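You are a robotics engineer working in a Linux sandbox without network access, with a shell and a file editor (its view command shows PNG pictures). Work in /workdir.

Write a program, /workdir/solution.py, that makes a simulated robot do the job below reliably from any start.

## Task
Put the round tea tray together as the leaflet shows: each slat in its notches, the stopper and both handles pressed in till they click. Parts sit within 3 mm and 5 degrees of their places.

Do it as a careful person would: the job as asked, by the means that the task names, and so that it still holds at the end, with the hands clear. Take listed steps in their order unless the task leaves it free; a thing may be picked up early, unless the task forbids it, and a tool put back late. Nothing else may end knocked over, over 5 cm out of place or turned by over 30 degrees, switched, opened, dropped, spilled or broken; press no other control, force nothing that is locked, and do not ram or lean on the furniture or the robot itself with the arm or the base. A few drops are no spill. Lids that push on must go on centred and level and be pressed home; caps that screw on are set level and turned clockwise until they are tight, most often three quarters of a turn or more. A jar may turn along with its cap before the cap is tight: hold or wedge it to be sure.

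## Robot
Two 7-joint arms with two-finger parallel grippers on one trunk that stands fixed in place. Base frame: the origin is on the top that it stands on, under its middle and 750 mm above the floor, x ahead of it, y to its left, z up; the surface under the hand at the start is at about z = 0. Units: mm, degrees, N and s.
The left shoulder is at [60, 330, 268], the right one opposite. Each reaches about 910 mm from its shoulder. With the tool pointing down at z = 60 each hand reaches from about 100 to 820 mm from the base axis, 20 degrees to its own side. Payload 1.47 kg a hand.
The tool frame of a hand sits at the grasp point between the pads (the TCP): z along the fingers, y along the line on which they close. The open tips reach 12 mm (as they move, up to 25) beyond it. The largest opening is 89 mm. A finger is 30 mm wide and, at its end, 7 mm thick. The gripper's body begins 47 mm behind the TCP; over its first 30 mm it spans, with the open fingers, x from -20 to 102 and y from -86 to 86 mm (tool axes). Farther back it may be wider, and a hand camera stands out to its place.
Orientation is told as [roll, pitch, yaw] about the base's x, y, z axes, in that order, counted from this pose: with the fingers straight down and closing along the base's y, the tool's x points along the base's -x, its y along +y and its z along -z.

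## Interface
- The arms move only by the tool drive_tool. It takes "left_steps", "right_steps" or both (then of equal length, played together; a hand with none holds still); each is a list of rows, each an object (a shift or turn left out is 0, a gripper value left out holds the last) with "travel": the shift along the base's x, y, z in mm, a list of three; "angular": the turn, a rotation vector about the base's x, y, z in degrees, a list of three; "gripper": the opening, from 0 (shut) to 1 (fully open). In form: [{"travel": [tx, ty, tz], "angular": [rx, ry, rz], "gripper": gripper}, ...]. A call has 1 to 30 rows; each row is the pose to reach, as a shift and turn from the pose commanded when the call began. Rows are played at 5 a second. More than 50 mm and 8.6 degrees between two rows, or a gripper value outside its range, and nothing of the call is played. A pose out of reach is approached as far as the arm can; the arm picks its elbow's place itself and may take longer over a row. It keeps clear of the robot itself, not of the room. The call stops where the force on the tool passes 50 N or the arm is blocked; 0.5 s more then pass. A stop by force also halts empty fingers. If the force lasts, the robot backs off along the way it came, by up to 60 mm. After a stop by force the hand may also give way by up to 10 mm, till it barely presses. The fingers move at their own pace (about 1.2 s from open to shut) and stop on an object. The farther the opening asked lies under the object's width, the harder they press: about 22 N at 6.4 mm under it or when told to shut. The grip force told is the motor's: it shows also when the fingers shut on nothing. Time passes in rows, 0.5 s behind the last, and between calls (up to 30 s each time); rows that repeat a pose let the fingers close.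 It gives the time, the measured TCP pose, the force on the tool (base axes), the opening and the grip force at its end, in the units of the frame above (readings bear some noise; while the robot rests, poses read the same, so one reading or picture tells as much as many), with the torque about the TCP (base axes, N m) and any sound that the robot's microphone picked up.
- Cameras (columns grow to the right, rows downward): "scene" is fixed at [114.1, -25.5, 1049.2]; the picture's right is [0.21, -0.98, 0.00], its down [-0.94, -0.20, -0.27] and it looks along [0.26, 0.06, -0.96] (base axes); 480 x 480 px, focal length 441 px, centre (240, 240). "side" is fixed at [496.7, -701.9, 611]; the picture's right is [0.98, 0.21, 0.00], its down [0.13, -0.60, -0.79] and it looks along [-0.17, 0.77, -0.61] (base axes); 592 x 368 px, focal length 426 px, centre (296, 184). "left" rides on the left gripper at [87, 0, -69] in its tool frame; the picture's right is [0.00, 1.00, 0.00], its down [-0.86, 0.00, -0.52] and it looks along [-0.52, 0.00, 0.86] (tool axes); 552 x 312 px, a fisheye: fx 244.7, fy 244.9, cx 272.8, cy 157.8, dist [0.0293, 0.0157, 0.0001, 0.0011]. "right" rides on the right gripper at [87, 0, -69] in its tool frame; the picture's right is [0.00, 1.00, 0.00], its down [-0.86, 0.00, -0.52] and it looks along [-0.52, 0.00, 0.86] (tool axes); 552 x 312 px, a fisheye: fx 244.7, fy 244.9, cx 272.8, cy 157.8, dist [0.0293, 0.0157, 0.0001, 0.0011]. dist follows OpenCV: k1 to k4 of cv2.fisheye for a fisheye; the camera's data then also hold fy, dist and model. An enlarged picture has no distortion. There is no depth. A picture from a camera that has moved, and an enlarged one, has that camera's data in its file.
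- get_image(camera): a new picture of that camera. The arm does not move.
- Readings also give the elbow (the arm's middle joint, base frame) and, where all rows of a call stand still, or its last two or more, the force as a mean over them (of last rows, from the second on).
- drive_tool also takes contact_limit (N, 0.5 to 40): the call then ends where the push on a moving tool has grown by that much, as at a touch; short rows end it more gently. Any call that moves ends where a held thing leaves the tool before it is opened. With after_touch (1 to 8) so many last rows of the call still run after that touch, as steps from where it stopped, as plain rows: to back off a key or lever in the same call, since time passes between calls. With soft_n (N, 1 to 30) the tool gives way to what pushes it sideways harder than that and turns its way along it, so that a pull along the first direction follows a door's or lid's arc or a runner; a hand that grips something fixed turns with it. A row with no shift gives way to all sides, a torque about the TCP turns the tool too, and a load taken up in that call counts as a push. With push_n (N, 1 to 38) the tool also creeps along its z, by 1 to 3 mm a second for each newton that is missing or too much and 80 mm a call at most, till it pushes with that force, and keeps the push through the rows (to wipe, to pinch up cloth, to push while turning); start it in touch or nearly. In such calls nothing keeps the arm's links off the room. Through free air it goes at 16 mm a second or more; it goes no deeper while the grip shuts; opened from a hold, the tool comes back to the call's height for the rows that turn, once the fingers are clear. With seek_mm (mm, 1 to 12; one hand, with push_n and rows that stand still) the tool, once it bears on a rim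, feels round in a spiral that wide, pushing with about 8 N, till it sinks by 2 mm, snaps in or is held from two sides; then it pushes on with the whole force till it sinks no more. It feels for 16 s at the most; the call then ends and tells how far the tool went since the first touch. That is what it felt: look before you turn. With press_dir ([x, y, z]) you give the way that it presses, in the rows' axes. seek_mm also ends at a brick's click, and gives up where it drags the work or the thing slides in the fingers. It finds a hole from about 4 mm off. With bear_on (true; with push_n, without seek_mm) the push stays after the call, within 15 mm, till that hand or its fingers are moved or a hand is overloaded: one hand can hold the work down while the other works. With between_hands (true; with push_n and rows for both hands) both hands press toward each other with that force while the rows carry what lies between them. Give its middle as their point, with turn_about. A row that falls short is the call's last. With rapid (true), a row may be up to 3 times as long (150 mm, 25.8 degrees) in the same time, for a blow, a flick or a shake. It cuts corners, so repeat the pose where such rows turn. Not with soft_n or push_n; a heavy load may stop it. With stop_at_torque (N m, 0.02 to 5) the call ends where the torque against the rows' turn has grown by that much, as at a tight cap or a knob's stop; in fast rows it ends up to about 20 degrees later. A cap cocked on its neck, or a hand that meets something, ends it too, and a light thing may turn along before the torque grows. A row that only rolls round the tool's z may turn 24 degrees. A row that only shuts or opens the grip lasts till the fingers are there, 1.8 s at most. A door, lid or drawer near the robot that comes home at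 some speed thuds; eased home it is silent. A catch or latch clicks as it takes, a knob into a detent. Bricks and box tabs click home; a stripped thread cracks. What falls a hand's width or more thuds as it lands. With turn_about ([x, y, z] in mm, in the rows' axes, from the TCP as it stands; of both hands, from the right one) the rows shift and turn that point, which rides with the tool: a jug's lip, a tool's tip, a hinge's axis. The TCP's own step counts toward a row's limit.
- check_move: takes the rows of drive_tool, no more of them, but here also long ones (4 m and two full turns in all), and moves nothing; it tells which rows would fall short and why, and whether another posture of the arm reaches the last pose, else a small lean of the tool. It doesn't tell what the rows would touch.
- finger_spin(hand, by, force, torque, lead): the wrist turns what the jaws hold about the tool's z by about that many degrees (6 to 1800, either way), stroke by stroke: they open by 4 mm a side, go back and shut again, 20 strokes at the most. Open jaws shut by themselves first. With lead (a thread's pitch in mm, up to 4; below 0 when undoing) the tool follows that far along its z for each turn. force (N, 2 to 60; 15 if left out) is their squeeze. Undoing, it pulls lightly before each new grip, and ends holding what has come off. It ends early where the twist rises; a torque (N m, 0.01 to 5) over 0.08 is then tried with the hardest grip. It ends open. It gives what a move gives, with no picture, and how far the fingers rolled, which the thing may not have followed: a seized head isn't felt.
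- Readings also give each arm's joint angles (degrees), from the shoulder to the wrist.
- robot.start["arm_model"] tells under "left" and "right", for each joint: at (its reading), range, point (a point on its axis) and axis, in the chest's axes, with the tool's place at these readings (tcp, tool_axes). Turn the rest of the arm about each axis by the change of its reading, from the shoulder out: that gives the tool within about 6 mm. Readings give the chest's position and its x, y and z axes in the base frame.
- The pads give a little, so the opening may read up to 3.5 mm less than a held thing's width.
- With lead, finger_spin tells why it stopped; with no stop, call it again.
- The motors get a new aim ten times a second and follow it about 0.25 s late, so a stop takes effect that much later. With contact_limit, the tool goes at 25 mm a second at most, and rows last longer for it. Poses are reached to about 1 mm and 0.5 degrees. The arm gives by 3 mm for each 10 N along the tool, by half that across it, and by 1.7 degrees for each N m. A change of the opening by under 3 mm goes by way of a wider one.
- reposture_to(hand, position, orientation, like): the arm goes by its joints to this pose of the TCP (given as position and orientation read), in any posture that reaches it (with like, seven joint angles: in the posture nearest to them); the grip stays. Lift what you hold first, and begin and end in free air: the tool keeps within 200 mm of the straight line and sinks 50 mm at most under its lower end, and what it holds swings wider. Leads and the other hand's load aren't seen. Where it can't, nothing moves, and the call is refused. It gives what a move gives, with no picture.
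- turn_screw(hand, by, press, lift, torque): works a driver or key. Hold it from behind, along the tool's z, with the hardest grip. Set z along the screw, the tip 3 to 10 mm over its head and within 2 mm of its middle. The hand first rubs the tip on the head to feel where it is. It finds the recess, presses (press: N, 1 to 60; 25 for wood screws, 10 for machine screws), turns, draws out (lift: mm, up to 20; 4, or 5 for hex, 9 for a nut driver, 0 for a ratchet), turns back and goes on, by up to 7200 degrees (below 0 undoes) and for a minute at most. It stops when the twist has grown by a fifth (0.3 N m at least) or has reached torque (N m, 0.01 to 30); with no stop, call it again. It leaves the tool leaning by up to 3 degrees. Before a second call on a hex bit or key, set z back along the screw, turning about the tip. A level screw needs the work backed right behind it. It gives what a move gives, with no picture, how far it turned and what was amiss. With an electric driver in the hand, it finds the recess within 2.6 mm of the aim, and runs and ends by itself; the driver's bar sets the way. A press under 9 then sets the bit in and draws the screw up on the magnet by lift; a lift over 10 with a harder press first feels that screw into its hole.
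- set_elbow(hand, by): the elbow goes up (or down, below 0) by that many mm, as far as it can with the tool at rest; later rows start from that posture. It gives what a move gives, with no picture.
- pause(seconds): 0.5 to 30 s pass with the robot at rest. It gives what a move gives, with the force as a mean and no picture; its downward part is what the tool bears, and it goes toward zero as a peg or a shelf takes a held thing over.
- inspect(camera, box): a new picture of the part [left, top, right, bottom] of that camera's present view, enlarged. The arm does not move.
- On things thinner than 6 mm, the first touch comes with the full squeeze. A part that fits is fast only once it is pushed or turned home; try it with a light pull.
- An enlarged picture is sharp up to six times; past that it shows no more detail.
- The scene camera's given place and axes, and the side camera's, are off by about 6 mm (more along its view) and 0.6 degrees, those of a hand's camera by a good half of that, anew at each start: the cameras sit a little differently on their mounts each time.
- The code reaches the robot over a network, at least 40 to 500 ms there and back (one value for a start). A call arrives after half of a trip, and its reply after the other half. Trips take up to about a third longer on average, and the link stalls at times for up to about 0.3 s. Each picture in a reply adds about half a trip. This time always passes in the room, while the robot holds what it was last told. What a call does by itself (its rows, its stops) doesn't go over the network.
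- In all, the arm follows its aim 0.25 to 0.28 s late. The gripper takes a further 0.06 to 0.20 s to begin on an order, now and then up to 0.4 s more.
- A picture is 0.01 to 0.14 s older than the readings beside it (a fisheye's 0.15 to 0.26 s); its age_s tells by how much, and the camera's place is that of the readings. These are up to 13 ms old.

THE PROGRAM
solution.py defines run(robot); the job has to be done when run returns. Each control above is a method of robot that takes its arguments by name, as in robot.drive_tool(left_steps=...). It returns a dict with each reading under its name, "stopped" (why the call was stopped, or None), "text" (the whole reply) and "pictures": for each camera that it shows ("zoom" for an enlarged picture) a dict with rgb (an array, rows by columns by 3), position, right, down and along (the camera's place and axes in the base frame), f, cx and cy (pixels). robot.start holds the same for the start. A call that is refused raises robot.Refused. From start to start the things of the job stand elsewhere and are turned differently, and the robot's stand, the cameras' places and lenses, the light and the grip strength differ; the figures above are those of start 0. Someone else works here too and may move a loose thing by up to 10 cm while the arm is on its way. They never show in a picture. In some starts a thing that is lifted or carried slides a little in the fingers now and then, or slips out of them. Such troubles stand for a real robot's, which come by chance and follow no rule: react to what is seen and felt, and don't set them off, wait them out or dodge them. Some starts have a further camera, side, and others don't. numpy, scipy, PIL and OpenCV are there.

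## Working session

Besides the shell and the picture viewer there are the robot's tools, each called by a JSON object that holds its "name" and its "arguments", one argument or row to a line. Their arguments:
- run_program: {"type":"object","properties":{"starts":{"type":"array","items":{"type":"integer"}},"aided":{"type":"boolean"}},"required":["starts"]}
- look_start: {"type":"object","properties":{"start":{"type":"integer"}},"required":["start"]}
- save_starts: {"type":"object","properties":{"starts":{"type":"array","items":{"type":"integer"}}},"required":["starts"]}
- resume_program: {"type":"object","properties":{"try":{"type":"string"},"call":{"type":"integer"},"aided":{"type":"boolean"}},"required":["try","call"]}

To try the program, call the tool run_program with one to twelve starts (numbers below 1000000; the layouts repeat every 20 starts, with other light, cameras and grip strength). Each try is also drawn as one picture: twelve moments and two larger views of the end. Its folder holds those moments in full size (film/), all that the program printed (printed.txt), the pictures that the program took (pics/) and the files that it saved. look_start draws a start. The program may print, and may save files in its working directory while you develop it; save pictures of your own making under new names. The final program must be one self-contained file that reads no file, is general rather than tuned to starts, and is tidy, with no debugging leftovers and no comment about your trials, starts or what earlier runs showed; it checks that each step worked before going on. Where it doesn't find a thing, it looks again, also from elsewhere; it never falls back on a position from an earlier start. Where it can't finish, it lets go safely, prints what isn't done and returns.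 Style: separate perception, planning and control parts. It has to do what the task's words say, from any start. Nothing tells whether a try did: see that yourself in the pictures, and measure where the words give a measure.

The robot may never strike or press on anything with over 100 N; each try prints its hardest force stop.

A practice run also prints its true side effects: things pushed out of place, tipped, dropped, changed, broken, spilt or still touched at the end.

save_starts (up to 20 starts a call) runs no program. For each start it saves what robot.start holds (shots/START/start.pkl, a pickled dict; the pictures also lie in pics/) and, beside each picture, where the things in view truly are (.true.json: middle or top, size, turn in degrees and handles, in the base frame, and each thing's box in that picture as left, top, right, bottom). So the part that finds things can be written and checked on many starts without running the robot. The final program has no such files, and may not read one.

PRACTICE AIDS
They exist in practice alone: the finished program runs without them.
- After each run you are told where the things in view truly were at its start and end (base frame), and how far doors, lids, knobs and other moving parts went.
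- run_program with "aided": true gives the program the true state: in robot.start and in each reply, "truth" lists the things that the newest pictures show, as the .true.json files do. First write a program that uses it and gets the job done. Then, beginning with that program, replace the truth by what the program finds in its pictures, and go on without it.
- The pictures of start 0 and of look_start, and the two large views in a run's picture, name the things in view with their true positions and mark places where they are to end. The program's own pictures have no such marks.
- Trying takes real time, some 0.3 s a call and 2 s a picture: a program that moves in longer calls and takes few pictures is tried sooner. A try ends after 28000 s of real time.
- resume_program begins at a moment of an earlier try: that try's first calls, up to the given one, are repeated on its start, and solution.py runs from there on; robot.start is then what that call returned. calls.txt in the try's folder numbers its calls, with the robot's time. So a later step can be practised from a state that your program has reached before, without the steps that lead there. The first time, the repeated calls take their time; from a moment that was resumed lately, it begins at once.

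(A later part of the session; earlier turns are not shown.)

```bash
cd /workdir && cat runs/028_start601/log.txt | cut -c1-260; cat runs/028_start611/log.txt | cut -c1-260; cat src/40_planning.py
```

```text
== prepare [real 0 cpu 1]
  #1 t=1 repos r   -> [388.3, -47.2, 334.6] F [0.3, -0.2, 0.1] o 88.8 g 0.1  
      Q r [  36   -9    5  116    1   73 -140] [  36   -9    5  109    1   80 -140] dev 0  took 0.9 cpu 0.8 other [  75   67 -116  112   59  103  134]
  #2 t=2 repos l   -> [500.4, 330.9, 335.3] F [0.3, -0.7, -0.1] o 89.0 g 0.1  
      Q l [  75   67 -116  112   59  103  134] [  72   62 -119  102   54  109  136] dev 0  took 1.0 cpu 0.0 other [  36   -9    5  109    1   80 -140]
== survey  [real 2 cpu 1]
  #3 t=7 repos r   -> [309.6, -330.0, 338.2] F [-0.1, -1.0, -0.5] o 88.8 g 0.0  
      Q r [  36   -9    5  109    1   80 -140] [  0 -45   0 136   0  89   0] dev 0  took 5.2 cpu 1.7 other [  72   62 -119  102   54  109  136]
== survey  [real 10 cpu 4]
== survey  [real 13 cpu 6]
   SETBACK prepare Setback the tub was not found
== finish [real 16 cpu 10]
== recover  [real 16 cpu 10]
== prepare [real 0 cpu 1]
  #1 t=1 repos r   -> [456.6, -74.3, 334.7] F [-0.5, 0.3, 0.5] o 88.9 g 0.0  
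      Q r [  27   -1    6  112    0   69 -147] [  27   -1    5  101    0   80 -147] dev 0  took 1.1 cpu 0.6 other [  69   61 -112  108   56   99  133]
  #2 t=2 repos l   -> [518.2, 371.9, 335.2] F [0.2, 0.5, -0.8] o 88.7 g 0.0  
      Q l [  69   61 -112  108   56   99  133] [  66   57 -115   99   52  105  135] dev 0  took 1.0 cpu 0.0 other [  27   -1    6  101    0   80 -147]
== survey  [real 2 cpu 1]
  #3 t=8 repos r   -> [309.8, -330.3, 337.4] F [0.5, -0.5, -1.1] o 88.9 g 0.1  
      Q r [  27   -1    6  101    0   80 -147] [  0 -45   0 136   0  89   0] dev 0  took 5.5 cpu 1.7 other [  67   57 -114   99   52  105  135]
== survey  [real 11 cpu 4]
== survey  [real 14 cpu 6]
   SETBACK prepare Setback the tub was not found
== finish [real 17 cpu 9]
== recover  [real 17 cpu 9]
# ======================================================================
# Planning: kinematics, clearance, routes and the choice of grips
# ======================================================================

class Setback(Exception):
    """A step did not work out; the job looks again and tries anew."""
    weight = 1


class Lost(Setback):
    """A part was not found, though the table was surveyed from all sides."""
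    weight = 5


class Blocked(Setback):
    """The arm did not get to a posture."""


class Misheld(Setback):
    """A part cannot be used as it sits in the fingers."""


class Dropped(Setback):
    """A part of some shape has left the fingers."""

    def __init__(self, shape):
        super().__init__("it slipped out of the fingers")
        self.shape = shape


class Terrain:
    """Height map of what the arms keep off, within a fence on either side."""

    CORNER = np.array([-250, -800])

    def __init__(self, fence, heights=None):
        self.fence = fence
        self.heights = np.zeros((1150, 1600), np.float32) if heights is None else heights

    def _cells(self, points):
        cells = np.rint(points[..., :2] - self.CORNER).astype(int)
        return np.clip(cells, 0, np.array(self.heights.shape) - 1)

    def plus(self, clouds, margin):
        """This terrain with point clouds added, each grown sideways by margin."""
        heights = self.heights.copy()
        disc = cv2.getStructuringElement(cv2.MORPH_ELLIPSE, (2 * margin + 1,) * 2)
        for points in filter(len, clouds):
            cells = self._cells(points)
            low, high = np.maximum(cells.min(0) - margin, 0), cells.max(0) + margin + 1
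            window = heights[low[0]:high[0], low[1]:high[1]]
            patch = np.zeros_like(window)
            np.maximum.at(patch, tuple((cells - low).T), points[:, 2])
            np.maximum(window, cv2.dilate(patch, disc), out=window)
        return Terrain(self.fence, heights)

    def at_least(self, height, beyond=-250):
        """This terrain, raised to a height everywhere or from some x on."""
        heights = self.heights.copy()
        rows = heights[int(beyond - self.CORNER[0]):]
        np.maximum(rows, height, out=rows)
        return Terrain(self.fence, heights)

    def filled(self, width):
        """This terrain without its hollows that are narrower than width."""
        return Terrain(self.fence, cv2.morphologyEx(self.heights, cv2.MORPH_CLOSE, np.ones((width, width), np.uint8)))

    def clearance(self, points):
        cells = self._cells(points)
        above = points[..., 2] - self.heights[cells[..., 0], cells[..., 1]]
        return np.minimum(above, np.minimum(points[..., 1] - self.fence[0], self.fence[1] - points[..., 1]))


def column(centre, radius, height):
    """Points over the top of an upright cylinder."""
    return np.vstack([ring(r, height, int(3 * r) + 1, centre) for r in np.arange(radius, 0, -2.0)])


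POST, POST_RADIUS = np.array([30, 0]), 60       # the robot's trunk


class Arm:
    """Kinematics and outer form of one arm; q holds any number of postures."""

    LIMITS = np.array([(-158, 158), (-105, 105), (-158, 158), (15, 177), (-158, 158), (18, 160), (-156, 156)])
    HAND_BALLS = ((0, 0, -210, 45), (0, 0, -150, 55), (0, 0, -90, 58), (88, 0, -82, 28), (0, 0, -20, 35))

    def __init__(self, side, start):
        model = start["arm_model"][side]
        chest = pose(start["chest position"], np.array(start["chest axes"]).T)
        self.at = np.array(model["at"])
        self.points = apply(chest, model["point"])
        self.axes = unit(np.array(model["axis"]) @ chest[:3, :3].T)
        x, _, z = model["tool_axes"]
        self.tool_at = chest @ pose(model["tcp"], frame_from(x=x, z=z))
        self.shoulder = self.points[0]
        self.barred = np.empty((0, 7))      # postures that the arm did not get to
        self.twists = np.zeros((7, 4, 4))
        for twist, axis, point in zip(self.twists, self.axes, self.points):
            twist[:3, :3] = np.cross(np.eye(3), axis)
            twist[:3, 3] = -np.cross(axis, point)
        self._shape_links()

    def _shape_links(self):
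        """Fills the links with balls. The upper arm bulges inward, and the forearm and the wrist outward."""
        shoulder, _, upper, elbow, wrist, _, flange = self.points
        _, lift, _, bend, along, nod, roll = self.axes * self.axes[0, 2]
        knee, back = wrist - 255 * along, unit(flange - self.tool_at[:3, 3])
        tubes = ((1, shoulder, upper, 56), (1, shoulder + 70 * lift, (shoulder + upper) / 2 + 30 * lift, 52),
                 (2, elbow + 15 * bend, elbow - 68 * bend, 52), (3, elbow - 68 * bend, knee - 72 * bend, 52),
                 (3, knee - 72 * bend, knee, 52), (4, knee, wrist, 50),
                 (4, wrist - 90 * along - 45 * nod, wrist - 68 * nod, 42), (5, wrist, flange, 48),
                 (5, flange + 45 * back, flange + 110 * back, 45))
        balls = [(0, *(shoulder - z * Z), 66) for z in range(0, 260, 50)]
        for link, a, b, radius in tubes:
            balls += [(link, *p, radius) for p in np.linspace(a, b, int(np.linalg.norm(b - a) / 48) + 2)]
        balls += [(6, *apply(self.tool_at, ball[:3]), ball[3]) for ball in self.HAND_BALLS]
        balls = np.array(balls)
        self.ball_links, self.ball_centres, self.radii = balls[:, 0].astype(int), balls[:, 1:4], balls[:, 4]
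        self.link_balls = (self.ball_links < 6) & (np.linalg.norm(self.ball_centres - shoulder, axis=1) > 100) \
            & (self.ball_links > 0)
        self.berths = self.radii + 32 * (self.ball_links == 0) + 12 * (self.ball_links == 1)
        base = self.ball_links == 0
        self.opposite = self.ball_centres[base] * (1, -1, 1), self.berths[base], np.zeros(base.sum(), bool)

    def _motions(self, q):
        turn = np.radians(np.atleast_2d(q) - self.at)[..., None, None]
        motions = np.eye(4) + np.sin(turn) * self.twists + (1 - np.cos(turn)) * (self.twists @ self.twists)
        for joint in range(1, 7):
            motions[:, joint] = motions[:, joint - 1] @ motions[:, joint]
        return motions

    def tool(self, q):
        return self._motions(q)[:, 6] @ self.tool_at

    def balls(self, q):
        motions = self._motions(q)[:, self.ball_links]
        return np.einsum("nbij,bj->nbi", motions[..., :3, :3], self.ball_centres) + motions[..., :3, 3]

    def obstacle(self, q, load=None):
        """The arm in posture q as balls: their centres, their radii and which are on the hand or its load."""
        carried = np.empty((0, 3)) if load is None else apply(self.tool(q)[0], load[::len(load) // 12 + 1])
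        return (np.vstack([self.balls(q)[0], carried]), np.r_[self.berths, np.full(len(carried), 20)],
                np.r_[self.ball_links == 6, np.ones(len(carried), bool)])

    def room(self, q, obstacle):
        """The least distance of the links that move from another arm."""
        moving = self.link_balls | (self.ball_links == 6)
        centres, radii, _ = obstacle
        return (np.linalg.norm(self.balls(q)[0, moving, None] - centres, axis=2) - self.radii[moving, None] - radii).min()

    def solve(self, T, q, rounds, hold_elbow=False):
        """Postures that reach T by the least joint motion from q, and which of them are usable."""
        q = np.array(q, float, ndmin=2)
        for _ in range(rounds):
            motions = self._motions(q)
            tool = motions[:, 6] @ self.tool_at
            turn = Rotation.from_matrix(T[:3, :3] @ tool[:, :3, :3].transpose(0, 2, 1)).as_rotvec()
            miss = np.hstack([(T[:3, 3] - tool[:, :3, 3]) / 200, turn])
            if np.abs(miss).max() < 5e-4:
                break
            axes = np.einsum("njab,jb->nja", motions[..., :3, :3], self.axes)
            points = np.einsum("njab,jb->nja", motions[..., :3, :3], self.points) + motions[..., :3, 3]
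            J = np.concatenate([np.cross(axes, tool[:, None, :3, 3] - points) / 200, axes], axis=2)
            J[:, 2] *= not hold_elbow
            step = (J @ np.linalg.solve(J.transpose(0, 2, 1) @ J + 1e-3 * np.eye(6), miss[..., None]))[..., 0]
            q += np.degrees(step / np.maximum(np.abs(step).max(1, keepdims=True) / 0.5, 1))
        q = (q + 180) % 360 - 180
        return q, (np.abs(miss).max(1) < 3e-3) & ((q > self.LIMITS[:, 0]) & (q < self.LIMITS[:, 1])).all(1)

    def follow(self, q, T):
        """The postures on the straight way from q to T, or None."""
        start, path = self.tool(q)[0], [q]
        distance, angle = gap(start, T)
        count = int(max(distance / 12, angle / 5)) + 1
        for share in np.arange(1, count + 1) / count:
            reached, usable = self.solve(blend(start, T, share), path[-1], 8)
            if not usable[0] or np.abs(reached[0] - path[-1]).max() > 20:
                return None
            path.append(reached[0])

    def raised(self, q, height):
        """Posture q with the tool lifted straight to that height, or None if it is there already."""
        T = self.tool(q)[0]
        goal = shifted(T, (height - T[2, 3]) * Z)
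        q = self.solve(goal, q, 15)[0][0]
        return q if T[2, 3] < height - 10 and gap(self.tool(q)[0], goal)[0] < 3 else None

    def postures(self, T):
        """Usable postures for a tool pose, the easiest first."""
        facing = heading(apply(T, (0, 0, -280)) - self.shoulder) * np.sign(self.axes[0, 2])
        seeds = np.array([(facing - 0.6 * swing, -10, swing, 115, twist, 75, 0)
                          for swing in (0, 25, -25, 50, -50) for twist in (0, 75, -75)])
        tools = self.tool(seeds)
        roll = np.degrees(np.arctan2(tools[:, :3, 1] @ T[:3, 0], tools[:, :3, 0] @ T[:3, 0]))
        seeds[:, 6] = roll * np.sign(self.axes[6] @ self.tool_at[:3, 2])
        q, usable = self.solve(T, seeds, 20, hold_elbow=True)
        q = q[usable & (np.abs(q[:, None] - self.barred).max(2) > 6).all(1)]
        q = q[np.unique(np.rint(q / 10), axis=0, return_index=True)[1]]
        return q[np.argsort(self.strain(q))]

    def strain(self, q):
        middle, span = self.LIMITS.mean(1), np.ptp(self.LIMITS, axis=1) / 2
        return (q[..., 2] / 50) ** 2 + (q[..., 4] / 120) ** 2 + 2 * (((q - middle) / span) ** 8).sum(-1)


class Space:
    """Where one arm may go: over the terrain, clear of itself and of the other arm, with what it holds."""

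    AROUND = np.vstack([ring(1, 0, 10), ring(0.7, -0.7, 6), -Z])

    def __init__(self, arm, terrain, opening, load=None, other=None, hands_meet=False):
        self.arm, self.terrain, self.other, self.hands_meet = arm, terrain, other, hands_meet
        self.skin = gripper_skin(round(opening))
        if load is not None:
            self.skin = np.vstack([self.skin, load])

    def clearances(self, q, wrist_berth=18):
        """For each posture, the room left at many places on the arm: first over the terrain, then off the robot.
        Only in straight moves does the robot let its wrist come close to its shoulder."""
        arm = self.arm
        tools, balls = arm.tool(q), arm.balls(q)
        links = balls[:, arm.link_balls, None] + arm.radii[arm.link_balls, None, None] * self.AROUND
        hand = self.skin @ tools[:, :3, :3].transpose(0, 2, 1) + tools[:, None, :3, 3]
        rooms = [self.terrain.clearance(hand), self.terrain.clearance(links.reshape(len(tools), -1, 3)) - 3]
        outer, inner, berths = arm.ball_links >= 4, arm.ball_links <= 1, arm.radii + wrist_berth * (arm.ball_links == 4)
        rooms.append(self._between(balls[:, outer], berths[outer], balls[:, inner], berths[inner]).min(2))
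        rooms.append(np.linalg.norm(balls[..., :2] - POST, axis=2) - arm.radii - POST_RADIUS + 15)
        centres, radii, on_hand = self.other or arm.opposite
        room = self._between(balls, arm.radii, centres[None], radii) - 10
        if self.hands_meet:
            room[:, np.outer(arm.ball_links == 6, on_hand)] = np.inf
        else:
            rooms.append(self._between(hand[:, ::-1][:, :200:4], np.zeros(50), centres[None], radii).min(2))
        return np.hstack(rooms + [room.min(2)])

    @staticmethod
    def _between(a, a_radii, b, b_radii):
        return np.linalg.norm(a[:, :, None] - b[:, None], axis=3) - a_radii[:, None] - b_radii

    def hand_room(self, T):
        return self.terrain.clearance(apply(T, self.skin)).min()

    def posture(self, T, margin, near=None, then=()):
        """A clear posture at T from which the tool can go straight on through further poses, or None."""
        if self.hand_room(T) < margin:
            return None
        options = self.arm.postures(T)
        if near is not None and len(options):
            options = options[np.argsort(self.arm.strain(options) + np.abs(options - near).max(1) / 100)]
        for q in options:
            if self.clearances(q).min() >= margin and self.runs(q, then):
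                return q
        return None

    def runs(self, q, poses):
        """Whether the arm's links stay clear while the tool goes straight through the poses."""
        for T in poses:
            path = self.arm.follow(q, T)
            if path is None or self.clearances(path, 0)[:, len(self.skin):].min() < 0:
                return False
            q = path[-1]
        return True

    def route(self, start, goal, margin=20.0):
        """Postures that lead from start to goal by straight joint moves, or None."""
        needed = np.minimum(self.clearances(np.array([start, goal])).min(0) - 3, margin)

        def clear(a, b):
            steps = np.linspace(a, b, int(np.abs(b - a).max() / 2.5) + 2)
            return all((self.clearances(steps[k::4]) >= needed).all() for k in range(min(4, len(steps))))

        for vias in self._detours(start, goal):
            stops = [start, *vias, goal]
            if all(clear(a, b) for a, b in zip(stops, stops[1:])):
                return [q for a, b in zip(stops, stops[1:]) for q in self._hops(a, b)]
        return None

    def _detours(self, start, goal):
        yield []
        for height in (110, 170, 240, 320):
            over = [self.arm.raised(q, height) for q in (start, (start + goal) / 2, goal)]
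            for vias in ([over[1]], [over[0]], [over[2]], [over[0], over[2]]):
                if all(q is not None for q in vias):
                    yield vias
        chance = np.random.default_rng(0)
        for spread in np.linspace(10, 50, 80):
            via = np.clip((start + goal) / 2 + spread * chance.normal(size=7), *self.arm.LIMITS.T)
            yield [via]
            yield [q for q in (self.arm.raised(start, 200), via, self.arm.raised(goal, 200)) if q is not None]

    def _hops(self, a, b):
        """A joint move, split so that the robot has no cause to seek a way of its own, which would not heed the room:
        the tool keeps near the straight line, and a hop ends wherever the arm passes close by the robot itself."""
        steps, over_terrain = np.linspace(a, b, 13), len(self.skin) + self.arm.link_balls.sum() * len(self.AROUND)
        places, room = self.arm.tool(steps)[:, :3, 3], self.clearances(steps)[:, over_terrain:]
        stray = np.linalg.norm(places - np.linspace(places[0], places[-1], 13), axis=1).max()
        passing = room[:, room.min(0) < np.minimum(room[[0, -1]].min(0) - 3, 50)]
        if stray > 140 or places[:, 2].min() < places[[0, -1], 2].min() - 30:
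            via = steps[6]
        elif passing.size and np.abs(b - a).max() > 15:
            via = steps[passing.min(1).argmin().clip(2, 10)]
        else:
            return [b]
        return self._hops(a, via) + self._hops(via, b)
```

```bash
cd /workdir && diff src_026/40_planning.py src/40_planning.py; cat src/50_control.py; cat dev/env.py dev/rv.py
```

```text
78a79,81
> POST, POST_RADIUS = np.array([30, 0]), 60       # the robot's trunk
> 
> 
216,217c219,221
<     def clearances(self, q):
<         """For each posture, the room left at each of many places on the arm."""
---
>     def clearances(self, q, wrist_berth=18):
>         """For each posture, the room left at many places on the arm: first over the terrain, then off the robot.
>         Only in straight moves does the robot let its wrist come close to its shoulder."""
223,224c227,229
<         outer, inner = arm.ball_links >= 5, arm.ball_links <= 1
<         rooms.append(self._between(balls[:, outer], arm.radii[outer], balls[:, inner], arm.radii[inner]).min(2))
---
>         outer, inner, berths = arm.ball_links >= 4, arm.ball_links <= 1, arm.radii + wrist_berth * (arm.ball_links == 4)
>         rooms.append(self._between(balls[:, outer], berths[outer], balls[:, inner], berths[inner]).min(2))
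>         rooms.append(np.linalg.norm(balls[..., :2] - POST, axis=2) - arm.radii - POST_RADIUS + 15)
256c261
<             if path is None or self.clearances(path)[:, len(self.skin):].min() < 0:
---
>             if path is None or self.clearances(path, 0)[:, len(self.skin):].min() < 0:
289,292c294,304
<         """A joint move, halved until the tool keeps near the straight line."""
<         places = self.arm.tool(np.linspace(a, b, 9))[:, :3, 3]
<         stray = np.linalg.norm(places - np.linspace(places[0], places[-1], 9), axis=1).max()
<         if stray < 140 and places[:, 2].min() > places[[0, -1], 2].min() - 30:
---
>         """A joint move, split so that the robot has no cause to seek a way of its own, which would not heed the room:
>         the tool keeps near the straight line, and a hop ends wherever the arm passes close by the robot itself."""
>         steps, over_terrain = np.linspace(a, b, 13), len(self.skin) + self.arm.link_balls.sum() * len(self.AROUND)
>         places, room = self.arm.tool(steps)[:, :3, 3], self.clearances(steps)[:, over_terrain:]
>         stray = np.linalg.norm(places - np.linspace(places[0], places[-1], 13), axis=1).max()
>         passing = room[:, room.min(0) < np.minimum(room[[0, -1]].min(0) - 3, 50)]
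>         if stray > 140 or places[:, 2].min() < places[[0, -1], 2].min() - 30:
>             via = steps[6]
>         elif passing.size and np.abs(b - a).max() > 15:
>             via = steps[passing.min(1).argmin().clip(2, 10)]
>         else:
294c306
<         return self._hops(a, (a + b) / 2) + self._hops((a + b) / 2, b)
---
>         return self._hops(a, via) + self._hops(via, b)
# ======================================================================
# Control: the two hands
# ======================================================================

class Link:
    """The robot, with its newest readings and what it has heard."""

    def __init__(self, robot):
        self.robot, self.readings = robot, robot.start
        self.latched = None     # true after the click of a snap fit, false after one has popped open

    def call(self, name, **arguments):
        try:
            reply = getattr(self.robot, name)(**arguments)
        except self.robot.Refused as refusal:
            raise Blocked(f"{name} was refused: {refusal}") from None
        if "left_position" in reply:
            self.readings = reply
        for sound in re.findall("snap|click|pop", str(reply.get("heard"))):
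            self.latched = sound != "pop"
        return reply


@dataclass
class Held:
    shape: Shape
    T: np.ndarray       # the part in the tool's frame
    width: float
    setbacks: int = 0

    def roll_over(self):
        """Notes that a slat is held across its height rather than its width, or the other way round."""
        self.T, self.width = self.T @ spin(90 * X), round(self.shape.size[1:].sum() - self.width)


class Hand:
    """One arm with its gripper and its camera.

    Each move ends a little off its aim, anew each time. So moves are reckoned from the aim,
    which the rows of drive_tool count from, and not from the measured pose."""

    GIVE = np.array([0.15, 0.15, 0.3])      # mm for each N, along the tool's axes

    def __init__(self, link, side):
        self.link, self.side = link, side
        self.arm = Arm(side, link.robot.start)
        self.lens = link.robot.start["pictures"][side]
        self.camera_error, self.held = np.zeros(6), None
        self.aim = self.T

    def _read(self, name):
        return np.array(self.link.readings[f"{self.side}_{name}"], float)

    @property
    def T(self):
        turn = Rotation.from_euler("xyz", self._read("orientation"), degrees=True)
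        return pose(self._read("position"), turn.as_matrix() @ TOOL_DOWN)

    @property
    def q(self):
        return self._read("joint angles")

    @property
    def force(self):
        return self._read("wrist_force")

    @property
    def opening(self):
        return float(self._read("opening"))

    @property
    def load(self):
        return self.held and apply(self.held.T, self.held.shape.outline)

    @property
    def part(self):
        return Fit(self.T @ self.held.T, self.held.shape)

    @property
    def boxes(self):
        return gripper_boxes(self.opening).at(self.T)

    def _arrive(self, aim):
        """Notes the aim after a move and tells that it was reached, unless the readings speak against it."""
        unloaded = self.T @ pose(-self.GIVE * (self.force @ self.T[:3, :3]))
        distance, angle = gap(aim, unloaded)
        self.aim = aim if distance < 3 and angle < 2 else unloaded
        return distance < 4 and angle < 3

    def _drive(self, rows, **options):
        return self.link.call("drive_tool", **{f"{self.side}_steps": rows}, **options)

    def _rows(self, T, pace, rest):
        shift, turn = T[:3, 3] - self.aim[:3, 3], rotvec(T[:3, :3] @ self.aim[:3, :3].T)
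        count = min(int(max(np.linalg.norm(shift) / pace, np.linalg.norm(turn) / 7)) + 1, 30 - rest)
        shares = np.minimum(np.arange(1, count + rest + 1) / count, 1)
        return [{"travel": (share * shift).tolist(), "angular": (share * turn).tolist()} for share in shares]

    def can_reach(self, T):
        """Whether the robot, which keeps clear of its own body, would take the tool straight to T."""
        reply = self.link.call("check_move", **{f"{self.side}_steps": self._rows(T, 15, 0)})
        return f"{self.side} hand would fall short" not in reply

    def line(self, T, pace=30.0, rest=1, **options):
        """Moves the tool straight to T, at most pace mm in a row; tells whether it was stopped short."""
        shift, stopped = T[:3, 3] - self.aim[:3, 3], self._drive(self._rows(T, pace, rest), **options)["stopped"]
        share = (self.T[:3, 3] - self.aim[:3, 3]) @ shift / max(shift @ shift, 1e-6) if stopped else 1
        arrived = self._arrive(blend(self.aim, T, np.clip(share, 0, 1)))
        return bool(stopped) or not arrived

    def feel(self, T, pace, limit, rest=1):
        """Moves straight to T but stops where the force has grown by limit; tells whether it did."""
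        return self.line(T, pace, rest, contact_limit=limit)

    def seek(self):
        """Presses down and feels round in a spiral for a hole."""
        self._drive([{}] * 3, push_n=9, seek_mm=4, press_dir=[0, 0, -1])
        self._arrive(self.T)

    def wipe(self, way):
        """Moves a level way while pressing down lightly."""
        self._drive([{"travel": (share * way).tolist()} for share in np.linspace(0, 1, 12)], push_n=4)
        self._arrive(self.T)

    def burdened(self):
        """Whether more than a part hangs on the tool."""
        if self.force[2] < -0.9:
            self.link.call("pause", seconds=1.5)
        return self.force[2] < -1.3

    def touched(self):
        """Points on what a finger has come down on; the torque under a light push tells which finger it is."""
        T, tip = self.T, tip_reach(self.opening)
        self.line(backed(self.aim, -2.2), 1, rest=5)
        force, torque = self.force @ T[:3, :3], 1000 * self._read("wrist_torque") @ T[:3, :3]
        inner, outer = np.copysign(self.opening / 2 + np.array([2, 12]), -torque[0] - tip * force[1])
        return Boxes([-HALF_FINGER, HALF_FINGER, inner, outer, tip, tip], T).surface(0.7)

    def open_to(self, opening):
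        self._drive([{"gripper": float(np.clip(opening / FULL_OPENING, 0, 1))}] * 2)

    def hop(self, q):
        """Goes by the joints to posture q; tells whether it got there."""
        T = self.arm.tool(q)[0]
        reply = self.link.call("reposture_to", hand=self.side, position=T[:3, 3].tolist(),
                               orientation=roll_pitch_yaw(T[:3, :3] @ TOOL_DOWN), like=q.tolist())
        self._arrive(T)
        return not reply["stopped"] and np.abs(self.q - q).max() < 25

    def travel(self, space, q):
        """Goes to posture q along a clear route."""
        route = space.route(self.q, q)
        if route is None:
            raise Blocked(f"no clear way for the {self.side} hand")
        try:
            for stop in route:
                arrived = self.hop(stop)
                self.check_hold()
                if not arrived:
                    raise Blocked(f"the {self.side} hand was held up")
        except Blocked:
            self.arm.barred = np.vstack([self.arm.barred, q])
            raise

    def check_hold(self):
        """Makes sure that the fingers still stand as they did on the held part."""
        if self.held and not -3.5 < self.opening - self.held.width < 2.5:
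            self.open_to(0)
            if self.opening < 3:
                self.held, shape = None, self.held.shape
                raise Dropped(shape)
            self.held.width = self.opening
            raise Misheld("it has turned in the fingers")

    def close_on(self, shape, grip, T):
        """Shuts the fingers on a part that lies as a grip at tool pose T expects it."""
        self.open_to(0)
        if abs(self.opening - grip.width) > 2.4:
            raise Setback("the fingers did not close on it as they should")
        self.held = Held(shape, shifted(inv(grip.T), apply(inv(self.T), T[:3, 3]) * (1, 0, 1)), grip.width)
        if shape.kind == "slat" and (self.opening < 13.5 if grip.width == 14 else self.opening > 14):
            self.held.roll_over()

    def let_go(self, spare):
        """Opens the fingers by spare mm and draws them back off the part."""
        self.open_to(self.opening + spare)
        self.held = None
        self.feel(backed(self.aim, 25), 6, 6)

    def pixels(self, points):
        """Where points show in the hand camera's fisheye picture."""
        seen = apply(inv(nudged(self.T @ CAMERA_MOUNT, self.camera_error)), points)
        off = np.maximum(np.hypot(seen[:, 0], seen[:, 1]), 1e-9)
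        angle = np.arctan2(off, seen[:, 2])
        bent = angle * (1 + sum(k * angle ** (2 * n + 2) for n, k in enumerate(self.lens["dist"])))
        return (self.lens["cx"], self.lens["cy"]) + seen[:, :2] * (bent / off)[:, None] * self.lens["f"]

    def look(self, points=None, shields=()):
        """An enlarged picture that takes in the points, or else the middle of the view."""
        rows, columns = self.lens["rgb"].shape[:2]
        low, high = np.array([(columns - rows) / 2, 0]), np.array([(columns + rows) / 2, rows])
        if points is not None:
            pixels = self.pixels(points)
            low = np.clip(pixels.min(0), (low[0] - 50, 0), (high[0], rows - 50))
            high = np.clip(pixels.max(0), low + 50, (high[0] + 50, rows))
        picture = self.link.call("inspect", camera=self.side, box=[int(v) for v in (*low, *high)])["pictures"]["zoom"]
        told = pose(picture["position"], frame_from(x=picture["right"], z=picture["along"]))
        return View(picture, blend(told, self.T @ CAMERA_MOUNT, 0.5), self, [self.boxes, *shields])
import sys,time; sys.path.insert(0,'/workdir/dev')
from ds import *
for f in ['00_head','10_geometry','20_shapes','30_perception','40_planning','45_bench']: exec(compile(open(__import__('os').environ.get('SRC','/workdir/src')+f'/{f}.py').read(),f,'exec'))
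cv2.setNumThreads(1)
class FakeHand:
    def __init__(s,side): s.side=side; s.camera_error=np.zeros(6)
def toolT(r,s): return pose(r[s+'_position'],Rotation.from_euler('xyz',r[s+'_orientation'],degrees=True).as_matrix()@TOOL_DOWN)
def mkview(e,H,mode='mix',S=None):
    p=e['pic']; s=e['side']; C=pose(p['position'],frame_from(x=p['right'],z=p['along'])); Tt=toolT(e['read'],s)
    if mode=='tcp': C=Tt@CAMERA_MOUNT
    if mode=='mix': C=blend(C,Tt@CAMERA_MOUNT,.5)
    if mode=='fk': C=Arm(s,S).tool(np.array(e['read'][s+'_joint angles']))[0]@CAMERA_MOUNT
    v=View(p,C,H[s],[gripper_boxes(e['read'][s+'_opening']).at(Tt)]); v.rgb=p['rgb']; v.e=e; return v
def shift_of(T):
    return np.array([t for t in T if t['name']=='electric kettle'][0]['centre'][:2])-(511,-140)
def hands(): return {s:FakeHand(s) for s in('left','right')}
import os
def calibrated(i,cache=True):
    L,T,S=layout(i); H=hands(); fn=f'/workdir/dev/cal_{i}.pkl'
    if cache and os.path.exists(fn): e,tub=pickle.load(open(fn,'rb'))
    else:
        T0=spot_tub([mkview(e,H) for e in L if e['tag']=='survey' and e['k']==0]); e={}
        for s in H:
            f=measure_tub(T0,[mkview(e,H) for e in L if e['tag']=='tub' and e['side']==s],rough=True,calibrate=True); e[s]=f.mount; tub=f.T
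            print(i,s,round(f.support,2),f.T[:2,3]-shift_of(T)-(302,0),end=' ')
        print(); pickle.dump((e,tub),open(fn,'wb'))
    for s in H: H[s].camera_error=e[s]
    return L,T,S,H,tub
def shape_of(name):
    return {'red drain stopper':STOPPER,'notched bearer':BEARER,'brass handle':HANDLE}.get(name) or [s for s in SLATS if s.name==name][0]
def overlay(v,fits,size=None,crop=True):
    im=show(v.rgb); U=[]
    for f,c in zip(fits,[(0,0,255),(255,255,0),(0,255,0)]*9):
        px=silhouette(f.T,v,v.T,f.shape)[1]; U.append(px)
        for u in px: cv2.circle(im,tuple(int(round(x*8)) for x in u),5,c,-1,cv2.LINE_AA,3)
    return im
def describe(f):
    T=f.T; return f"{T[:3,3].round(1)} yaw {heading(T[:,0]):.1f} tilt {angle_between(T[:3,2],Z):.1f} s {f.support:.2f} l {f.length:.0f}"
from env import *
def runview(run,n):
    raw,T,side,err,shields,tool,held=pickle.load(open(f'/workdir/runs/{run}/v/{n}.pkl','rb'))
    h=FakeHand(side); h.camera_error=err
    p=dict(raw); p['rgb']=cv2.imdecode(raw['rgb'],1)
    v=View(p,T,h,[Boxes(l,t) for l,t in shields]); v.rgb=p['rgb']; v.tool=tool; v.held=held; v.n=n; return v
def fits(run):
    out=[]; f=open(f'/workdir/runs/{run}/fits.pkl','rb')
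    try:
        while True: out.append(pickle.load(f))
    except EOFError: return out
def dots(v,px,size=500,cols=None):
    im=np.ascontiguousarray(np.clip(255*(v.rgb[...,::-1]/np.percentile(v.rgb,99.5))**0.7,0,255).astype(np.uint8))
    for k,P in enumerate(px):
        for u in P: cv2.circle(im,tuple(int(round(x*8)) for x in u),9,[(0,0,255),(255,0,0),(0,255,0)][k],-1,cv2.LINE_AA,3)
    s=size/max(im.shape[:2]); im=cv2.resize(im,None,fx=s,fy=s,interpolation=cv2.INTER_AREA); t=np.zeros((size,size,3),np.uint8); t[:im.shape[0],:im.shape[1]]=im[:size,:size]
    cv2.putText(t,str(v.n),(4,16),0,.5,(0,255,255),1); return t
def mont(ims,n=3,fn='/tmp/a.png'):
    ims=list(ims); ims+=[np.zeros_like(ims[0])]*(-len(ims)%n); cv2.imwrite(fn,np.vstack([np.hstack(ims[k:k+n]) for k in range(0,len(ims),n)]))
def state(run,n):
    d=pickle.load(open(f'/workdir/runs/{run}/state_{n}.pkl','rb')); i=int(run.split('start')[1])%20
    S=layout(i)[2]; arms=[Arm(s,S) for s in('right','left')]; b=Bench(arms,[np.array(S[s+'_joint angles']) for s in('right','left')])
    for k,v in d['bench'].items(): setattr(b,k,v)
    by={p.shape.name:p.shape for p in leaflet()}
    b.loose=[Fit(T,by[n],s) for n,T,s in d['loose']]; b.places=leaflet(); b.fitted=dict(zip(b.places,d['fitted'])); b.bound(); return b,arms
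def full_state(run,n):
    b,arms=state(run,n); log=open(f'/workdir/runs/{run}/log.txt').read()
    ov=[runview(run,int(k)) for k in re.search(r'spot_parts \[([\d, ]+)\]',log).group(1).split(',')]
    b.clutter,b.greys=clutter_map(ov),grey_things(ov); return b,arms
def lastfit(run,name,view):
    return [f for f in fits(run) if f[0]==name and view in f[1]][0]
def why(b,arms,f,place,rolls=(0,),limit=40,widths=None,only=(0,1)):
    P=Planner(b,f)
    for arm in [arms[k] for k in only]:
        ground=P.ground.plus([column(f.T[:2,3],60,max(f.cloud[:,2].min()-1.5,0))],2); k=0
        for T,grip,o in P._holds(arm,f):
            if o<grip.width+8.9 or (widths and grip.width not in widths) or round(gap(T,f.T@grip.T)[1]) not in rolls: continue
            k+=1
            if k>limit: break
            sp,cl=Space(arm,P.air,o),Space(arm,ground,o)
            hover=backed(T,max((64-apply(T,sp.skin)[:,2].min())/-T[2,2],45)); Q=arm.postures(hover)
            ok=sp.posture(hover,4,then=[T,*P.lifting(T,f)]) is not None
            print(round(arm.shoulder[1]),grip.width,round(grip.cost,1),grip.T[:3,3].round(),'z',T[:3,2].round(2),'x',T[:3,0].round(1),'room %.1f'%cl.hand_room(T),'hover %.0f'%sp.hand_room(hover),len(Q),len(Q) and sp.clearances(Q).min(1).max().round(),ok,
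                  ok and ('fits' if grip.fits and P.fits_in(arm,place,grip) else 'pass' if any(P.passings(arm,arms[arm is arms[0]],place,inv(grip.T),grip.width)) else '-'))
```

```bash
cd /workdir && cat src/45_bench.py; cat dev/t_move.py; ls shots | head -50
```

```text
LOW_THINGS = 56.0       # the parts, the tub and their holders all stay under this height
SPIRE_HEIGHT = 265.0    # tall things are given this height at least, as a thin top such as an open lid may go unseen
SPARE_OPENING, LEAST_SPARE = 9.0, 3.7
DRAG = 18.0             # how far a part is dragged to make room for the fingers
MISHAP_COST = 3.0
BASE_SIZES = (85, 62), (74, 190)        # radius and height of the foot and the column of an arm


class Bench:
    """What is known of the table: the tub, the parts and what stands around them."""

    def __init__(self, arms, postures):
        self.arms = arms
        self.side = max(np.max([arm.balls(q)[0][:, 1] + arm.radii for arm, q in zip(arms, postures)]), 475)
        self.stands = [column(POST, POST_RADIUS, 900)] + [column(arm.shoulder[:2], *size) for arm in arms for size in BASE_SIZES]
        self.fixed = Terrain((-700, self.side)).at_least(280, 200).at_least(400, 550)
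        self.tall, self.greys, self.margin = np.empty((0, 3)), np.empty((0, 3)), 0
        self.tub, self.loose, self.fitted = None, [], {}
        self.clutter, self.mishaps, self.bumps = None, [], []

    def take_in(self, tall, margin):
        """Replaces the cautious guess at the surroundings by the tall points that were seen."""
        known = [arm.shoulder for arm in self.arms] + [self.tub[:3, 3]]
        self.tall = solid_points(tall[cKDTree(np.array(known)[:, :2]).query(tall[:, :2])[0] > 122])
        self.margin = margin
        self.bound()

    def bound(self):
        """Fences the table in at a wall that was seen, or else not far beyond the parts."""
        spread = np.vstack([fit.cloud for fit in self.loose]).max(0) if self.loose else np.array([520, 560])
        tall = self.tall[self.tall[:, 2] > LOW_THINGS]
        wall = tall[(tall[:, 1] > 460) & (tall[:, 0] < 520), 1]
        side = max(np.median(wall) - 12 if len(wall) else spread[1] + 55, self.side)
        spires = tall[(tall[:, 2] > 175) & (tall[:, 0] < 560) & (tall[:, 1] < 460)]
        spires[:, 2] = np.maximum(spires[:, 2] + 15, SPIRE_HEIGHT)
        self.fixed = Terrain((-700, side)).plus([tall], self.margin).filled(71).plus([spires], 25).plus(self.stands, 2)
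        self.fixed = self.fixed.at_least(400, max(spread[0] + 110, 660))

    def may_hold_parts(self, points):
        """Whether points lie on the open table, near enough to the tub and off the known parts."""
        taken = self.fixed.plus([fit.cloud + 99 * Z for fit in self.fitted_parts() + self.loose], 3)
        near = np.linalg.norm(points[..., :2] - self.tub[:2, 3], axis=-1) < 560
        return near & (taken.clearance(points * (1, 1, 0) + (LOW_THINGS + 8) * Z) > 0)

    def fitted_parts(self):
        return [Fit(self.tub @ T, place.shape) for place, T in self.fitted.items()]

    def solids(self):
        return [fit.box() for fit in self.fitted_parts()]

    def unbook(self, place, fit):
        """Counts a fitted part as loose again."""
        del self.fitted[place]
        self.loose.append(fit)

    def base_distance(self, spot):
        return min(np.linalg.norm(spot - arm.shoulder[:2]) for arm in self.arms)

    def on_tray(self, points):
        return np.linalg.norm(points[..., :2] - self.tub[:2, 3], axis=-1) < TUB_RADIUS + 3

    def screens(self, fit):
        """The tub as boxes, if a loose part lies beside it."""
        return [] if self.on_tray(fit.T[:3, 3]) else [tub_boxes().at(self.tub)]

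    def covers(self, without=None):
        """Boxes round the fitted and the long parts but one, for telling what they hide."""
        parts = [Fit(self.tub @ T, place.shape) for place, T in self.fitted.items() if place is not without]
        return [fit.box() for fit in parts + [fit for fit in self.loose if fit.shape.long] if fit is not without]

    def terrain(self, without=None):
        """Everything on the table but one part, and but the board or cloth on which that lies."""
        if self.tub is None:
            return self.fixed
        tray = [apply(self.tub, tub_skin())] + [fit.cloud for fit in self.fitted_parts()]
        others = [fit.cloud for fit in self.loose if fit is not without]
        if without is None or without.cloud[:, 2].min() < 4:
            others.append(self.greys)
        return self.fixed.plus(tray + self.bumps, 0).plus(others, 2)

    def airspace(self):
        return self.terrain().at_least(LOW_THINGS)

    def goal(self, place):
        """The pose for a part. The bearers have play along their slots, and the slats follow their notches."""
        if place.shape.kind != "slat":
            return self.tub @ place.T
        sides = np.array([BEARER_Y, -BEARER_Y])
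        slats = [T[0, 3] - other.T[0, 3] + (sides - T[1, 3]) * T[0, 0] / T[1, 0]
                 for other, T in self.fitted.items() if other.shape.kind == "slat"]
        left, right = np.mean(slats, 0) if slats else [T[0, 3] for other, T in self.fitted.items() if other.shape is BEARER]
        skew = np.clip(np.degrees((right - left) / (2 * BEARER_Y)), -3, 3)
        return self.tub @ shifted(place.T, (left + right) / 2 * X) @ spin(skew * Z)

    def stray_slat(self):
        """The fitted slat that lies farthest from its place, and the way there. Sideways they all move as one."""
        ways = {place: (place.T - T)[:3, 3] for place, T in self.fitted.items() if place.shape.kind == "slat"}
        place = max(ways, key=lambda place: abs(ways[place][1]))
        sideways = np.median([way[0] for way in ways.values()])
        return Fit(self.tub @ self.fitted[place], place.shape), self.tub[:3, :3] @ (sideways, ways[place][1], 0)

    def rank(self, fit):
        """Lower for the loose part that is better taken first; one that lies on the tray must go first."""
        failures = sum(np.linalg.norm(T[:2, 3] - fit.T[:2, 3]) < 25 for T in self.mishaps)
        return 0.3 * (failures // 3) - fit.support - 10 * self.on_tray(fit.T[:3, 3])

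    def hemmed_in(self, fit):
        """Whether the fingers have come down more than once on something beside a part."""
        return sum(fit.box().distance(bump).min() < 25 for bump in self.bumps) > 1

    def doubt_obstacles(self, fit):
        """Forgets the low things that were thought to lie beside a part, and the grips that have failed."""
        self.greys = self.greys[fit.box().distance(self.greys) > 40]
        self.bumps, self.mishaps = [], []

    def wariness(self, T):
        """A cost for tool poses near which something went wrong."""
        return MISHAP_COST * sum(distance < 12 and angle < 20 for distance, angle in (gap(T, other) for other in self.mishaps))


def viewpoint(target, distance, yaw, pitch):
    """The tool pose from which the hand camera looks at a target."""
    R = tool_rotation(yaw, pitch)
    return pose(target - R @ (distance * CAMERA_MOUNT[:3, :3] @ unit((0, -0.07, 1)) + CAMERA_MOUNT[:3, 3]), R)


CLOSE_VIEWS = sorted(itertools.product(range(-140, 141, 20), (0, 20, 40, 55, -15, -30), (1, 1.25, 1.5, 1.9)),
                     key=lambda view: (view[0] / 70) ** 2 + ((view[1] - 10) / 35) ** 2 + 6 * view[2])
ROUND_VIEWS = [(-110, 5, 1), (-55, 50, 1), (0, 0, 1), (55, 50, 1), (110, 5, 1), (55, -10, 1), (-55, -10, 1), (0, 35, 1)]


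def awkwardness(arm, T):
    """From 0 to 1, how far the wrist has to roll from the middle of its range."""
    return angle_between(T[:3, 0] * (1, 1, 0), (T[:3, 3] - arm.shoulder) * (1, 1, 0)) / 180


def backed(T, distance):
    """A tool pose drawn back along the fingers."""
    return T @ pose(-distance * Z)


def hands_clear(taker, held_width, taken_width, margin=2.4):
    """Whether a second tool, at pose taker in the first one's frame, can come and take over without touching."""
    moments = [(held_width, taken_width + SPARE_OPENING, backed(taker, d)) for d in (0, 15, 40)]
    moments += [(held_width + SPARE_OPENING, taken_width, shifted(taker, d * Z)) for d in (0, 15, 40)]
    return all(gripper_boxes(first).distance(apply(T, gripper_skin(round(second)))).min() > margin
               for first, second, T in moments)


@lru_cache(maxsize=None)
def tilted(shape, grip, roll):
    """The tool in a part's frame when a grip is tilted across it, and how wide the part then is between the fingers."""
    if not roll:
        return grip.T, grip.width
    tip = tip_reach(grip.width)
    T = swung(grip.T, apply(grip.T, (tip - 2) * Z), roll * grip.T[:3, 0])
    x, y, z = apply(inv(T), shape.skin).T
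    between = np.r_[y[(np.abs(x) < HALF_FINGER) & (z < tip)], 0]
    return T @ pose((between.min() + between.max()) / 2 * Y), max(np.ptp(between), grip.width)


@dataclass
class Reach:
    """A tool pose, the pose in free air from which the tool goes there straight, and the posture at that."""
    T: np.ndarray
    hover: np.ndarray
    q: np.ndarray
    grip: Grip = None
    opening: float = None


class Planner:
    """Chooses grips, and the poses for picking, passing and fitting a part."""

    def __init__(self, bench, without=None):
        self.bench, self.ground, self.air = bench, bench.terrain(without), bench.airspace()
        self.fits_in = lru_cache(None)(lambda arm, place, grip: bool(self.fitting(arm, place, inv(grip.T), grip.width)))

    def aims(self, place, held, width):
        """The tool poses that put a part, held at pose held, in its place and leave room for the fingers."""
        close = Space(None, self.ground, width + 2)
        poses = (self.bench.goal(place) @ S @ inv(held) for S in place.shape.symmetries)
        return [T for T in poses if T[2, 2] < -0.68 and close.hand_room(T) > -1.5]

    def fitting(self, arm, place, held, width):
        """How an arm fits a part that it holds, or None."""
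        space = Space(arm, self.air, width, apply(held, place.shape.outline))
        for T in sorted(self.aims(place, held, width), key=lambda T: awkwardness(arm, T) + self.bench.wariness(T)):
            hover = shifted(T, max(LOW_THINGS + 8 - apply(T, space.skin)[:, 2].min(), 20) * Z)
            q = space.posture(hover, 4, then=[T])
            if q is not None:
                return Reach(T, hover, q)
        return None

    def passings(self, giver, taker, place, held, width):
        """Yields the reaches of two arms for passing a part into a grip in which it can be fitted."""
        load = apply(held, place.shape.outline)
        space = Space(giver, self.air, width, load)
        usable = (grip for grip in place.shape.grips if grip.fits and hands_clear(held @ grip.T, width, grip.width)
                  and self.fits_in(taker, place, grip))
        for grip in itertools.islice(usable, 6):
            for T in self._meetings(giver, taker, held, held @ grip.T):
                q = space.posture(T, 15, then=[backed(T, 75)])
                if q is None:
                    continue
                theirs, other = T @ held @ grip.T, giver.obstacle(q, load)
                near = Space(taker, self.air, grip.width + SPARE_OPENING, other=other, hands_meet=True)
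                far = Space(taker, self.air, grip.width + SPARE_OPENING, other=other)
                taken = near.posture(backed(theirs, 85), 10, then=[theirs])
                if taken is not None and near.hand_room(theirs) > 15 and far.clearances(taken).min() > 0:
                    yield Reach(T, T, q), Reach(theirs, backed(theirs, 85), taken, grip, grip.width + SPARE_OPENING)
                    break

    def _meetings(self, giver, taker, held, theirs):
        """Poses for the giving tool in which both tools come from their own sides, the lower ones first."""
        across = unit(Z - theirs[:3, 2])
        down = unit(Z + theirs[:3, 2] + 0.01 * X) if theirs[2, 2] > -0.95 else X
        own = frame_from(x=across, y=down)
        toward = unit(taker.shoulder - giver.shoulder)
        options = []
        for x, z, tip, swing in itertools.product((290, 240), (130, 170, 220), (0, 30, -30, 60, -60, 90, 180), (0, 20, -20)):
            R = rot(swing * Z) @ rot(-tip * Y) @ frame_from(x=toward, y=-Z) @ own.T
            T = pose(np.array([x, self.bench.tub[1, 3] / 2, z]) - R @ held[:3, 3], R)
            options.append((z / 60 + abs(tip) / 40 + abs(swing) / 25 - x / 100 + self.bench.wariness(T), T))
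        return [T for _, T in sorted(options, key=lambda option: option[0])[:40]]

    def pickings(self, arm, fit, serves, patience):
        """Yields the reaches for picking up a part in a grip that serves; gives up after some that do not."""
        ground = self.ground.plus([column(fit.T[:2, 3], 60, max(fit.cloud[:, 2].min() - 1.5, 0))], 2)
        useless = []
        for T, grip, opening in self._holds(arm, fit):
            if grip in useless or len(useless) > patience:
                continue
            space, close = Space(arm, self.air, opening), Space(arm, ground, opening)
            hover = backed(T, max((LOW_THINGS + 8 - apply(T, space.skin)[:, 2].min()) / -T[2, 2], 45))
            clear = all(close.hand_room(blend(T, hover, share)) > -1 for share in (0, 0.2, 0.5))
            q = space.posture(hover, 4, then=[T, *self.lifting(T, fit)]) if clear else None
            if q is not None and serves(grip):
                yield Reach(T, hover, q, grip, opening)
            elif q is not None:
                useless.append(grip)

    def _holds(self, arm, fit):
        """Tool poses from above, with their grips and openings, the best first; some are tilted across the part."""
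        options = []
        for grip, roll in itertools.product(fit.shape.grips, (0, 10, -10, 18, -18)):
            if roll and (fit.shape is STOPPER or grip.width > 20):
                continue
            T, width = tilted(fit.shape, grip, roll)
            T = fit.T @ T
            if T[2, 2] < -0.69 and self.bench.wariness(T) < 2 * MISHAP_COST:
                slant = (angle_between(T[:3, 2], -Z) / 25) ** 2 + abs(roll) / 2.5
                cost = grip.cost + slant + awkwardness(arm, T) + self.bench.wariness(T)
                options += [(cost + extra, T, grip, width + spare)
                            for extra, spare in ((0, SPARE_OPENING), (4, LEAST_SPARE + 1))]
        return [option[1:] for option in sorted(options, key=lambda option: option[0])]

    def picking(self, arms, fit, place, any_grip=True):
        """An arm and its reach for a part: in a grip in which it is fitted, or else passed to the
        other arm, or else in any grip, to lay it where it is easier to take."""
        def direct(arm, grip):
            return grip.fits and self.fits_in(arm, place, grip)

        def passed(arm, grip):
            return any(self.passings(arm, arms[arm is arms[0]], place, inv(grip.T), grip.width))

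        demands = [(direct, 30), (passed, 10)] + [(lambda *_: True, 0)] * any_grip
        for (serves, patience), arm in itertools.product(demands, arms):
            for reach in self.pickings(arm, fit, partial(serves, arm), patience):
                return arm, reach
        return None, None

    def lifting(self, T, fit):
        """The tool poses that lift a part. It is first drawn out from under the tub's ear if it lies there,
        and from beside an arm's base it leaves the way the tool came."""
        cloud, poses = apply(inv(self.bench.tub), fit.cloud), []
        under = cloud[(np.abs(cloud[:, 0]) < 35) & (np.abs(cloud[:, 1]) > 93) & (np.abs(cloud[:, 1]) < 118)]
        rise = max(LOW_THINGS + 8 - fit.cloud[:, 2].min(), 25)
        if len(under) and under[:, 2].max() < TUB_HEIGHT - 9:
            outward = np.sign(under[0, 1]) * (119 - np.abs(under[:, 1]).min()) * self.bench.tub[:3, 1]
            poses = [shifted(T, 4 * Z), shifted(T, 4 * Z + outward)]
        elif self.bench.base_distance(fit.T[:2, 3]) < 150:
            return [shifted(T, 8 * Z), backed(shifted(T, 8 * Z), (rise - 8) / -T[2, 2])]
        return poses + [shifted(poses[-1] if poses else T, rise * Z)]

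    def pressings(self, arm, fit, way=0 * Z):
        """Yields the reaches for pressing on a part with the shut finger tips, and for going a way from there."""
        close, cloud, options = Space(arm, self.ground, 0), fit.cloud, []
        spots = [x * X for x in (0, 35, -35, 60, -60) if abs(x) < fit.shape.size[0] / 2] if fit.shape.long \
            else [(fit.shape.size[2] / 2 - 4) * Z]
        for spot, ahead, turn in itertools.product(spots, (0, 3, 6) if way.any() else (0,), range(0, 360, 90)):
            top = apply(fit.T, spot)
            top[2] = cloud[np.linalg.norm(cloud[:, :2] - top[:2], axis=1) < 8, 2].max()
            T = pose(top + ahead * unit(way) + tip_reach(0) * Z, tool_rotation(heading(fit.T[:, 0]) + turn))
            crosswise = turn % 180 > 0
            cost = awkwardness(arm, T) + self.bench.wariness(T) + ahead / 3 + abs(spot[0]) / 20
            options.append((cost + (crosswise == way.any()), T))
        for _, T in sorted(options, key=lambda option: option[0]):
            hover = shifted(T, max(LOW_THINGS + 8 + tip_reach(0) - T[2, 3], 20) * Z)
            if min(close.hand_room(T), close.hand_room(shifted(T, way))) > 0.5:
                q = Space(arm, self.air, 0).posture(hover, 4, then=[shifted(T, -8 * Z), shifted(T, way)])
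                if q is not None:
                    yield Reach(T, hover, q)

    def drags(self, fit):
        """The ways in which a part is free to be dragged, those toward open ground first."""
        across = rot((heading(fit.T[:, 0]) + 90) * Z) @ X
        ways = DRAG * (np.array([across, -across]) if fit.shape.long else ring(1, 0, 8))
        foot = apply(fit.T, fit.shape.outline) * (1, 1, 0) + (fit.cloud[:, 2].min() + 3) * Z
        around = (foot[::4, None] + np.vstack([ring(radius, 0, 8) for radius in (4, 12, 22, 40)])).reshape(-1, 3)

        def blocked(points):
            return np.mean(self.ground.clearance(points) < 0)

        def crowding(way):
            toward_bumps = sum(unit(bump.mean(0) - fit.T[:3, 3]) @ unit(way) for bump in self.bench.bumps)
            return 10 * blocked(around + way) + toward_bumps + self.bench.wariness(shifted(fit.T, way)) / 2

        return sorted((way for way in ways if blocked(foot + way / 2) < blocked(foot) + 0.12), key=crowding)

    def restings(self, arm, shape, held, width):
        """Yields the reaches for laying a held part down level on bare table, well away from the arms' bases.
        No more than two have the same heading."""
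        axis = held[:3, 0] if abs(held[1, 2]) > 0.7 else held[:3, 2]
        lean, load = (heading(axis[[2, 0]]) + 45) % 90 - 45, apply(held, shape.outline)
        close, space = Space(arm, self.ground, width + SPARE_OPENING + 6, load), Space(arm, self.air, width, load)
        options, cramped, offered = [], self.ground.plus([self.bench.greys], 25), Counter()
        for x, y, yaw in itertools.product(range(-175, 176, 25), range(-300, 301, 30), range(0, 360, 45)):
            R, spot = tool_rotation(yaw) @ rot(-lean * Y), self.bench.tub[:2, 3] + (x, y)
            T = pose(np.r_[spot - (R @ held[:3, 3])[:2], -(load @ R[2]).min()], R)
            if spot[0] > 175 and self.bench.base_distance(spot) > 235:
                laid = apply(T, load)
                crowding = 100 * self.bench.clutter(laid) + 5 * np.mean(cramped.clearance(laid * (1, 1, 0)) < 0)
                options.append((crowding + awkwardness(arm, T) / 2, yaw, T))
        for _, yaw, T in sorted(options, key=lambda option: option[0]):
            hover = shifted(T, (LOW_THINGS + 8) * Z)
            q = space.posture(hover, 4, then=[T]) if offered[yaw] < 2 and close.hand_room(T) > -3 else None
            if q is not None:
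                offered[yaw] += 1
                yield Reach(T, hover, q)
from t_plan import *
np.set_printoptions(precision=1,suppress=True,linewidth=200)
for i in map(int,sys.argv[1:]):
    b,arms=scene(i); L,T,S,H,tub=calibrated(i); b.clutter=clutter_map([mkview(e,H) for e in L if e['tag']=='survey' and e['k']==0])
    for place in leaflet():
        f=next((f for f in b.loose if f.shape is place.shape),None)
        if not f.shape.long:
            P=Planner(b,f); order=sorted(arms,key=lambda a:np.linalg.norm(a.shoulder-f.T[:3,3])); a,r=P.picking(order,f,place)
            print(i,f.shape.name,f.T[:3,3],'tilt %.0f'%angle_between(f.T[:3,2],Z),'tool z',r.T[:3,2].round(2),r.grip.width,r.grip.T[:3,3],r.q.round())
        b.loose.remove(f)
        if not f.shape.long and not P.picking(order,f,place,False)[0]:
            t0=time.time(); P=Planner(b); held=inv(r.grip.T); opts=list(P.restings(a,f.shape,held,r.grip.width)); print('   options',len(opts),'%.1fs'%(time.time()-t0))
            for o in opts[:6]:
                t0=time.time(); g=Fit(o.T@held,f.shape); a2,r2=P.picking(arms,g,place,False)
                print('    ',g.T[:3,3],'axis z',g.T[:3,2],r2 and (arms.index(a2),r2.grip.width,r2.grip.cost,r2.grip.fits),'%.1fs'%(time.time()-t0))
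        b.fitted[place]=place.T
0
1
10
11
12
13
14
15
16
17
18
19
2
3
4
5
6
7
8
9
```

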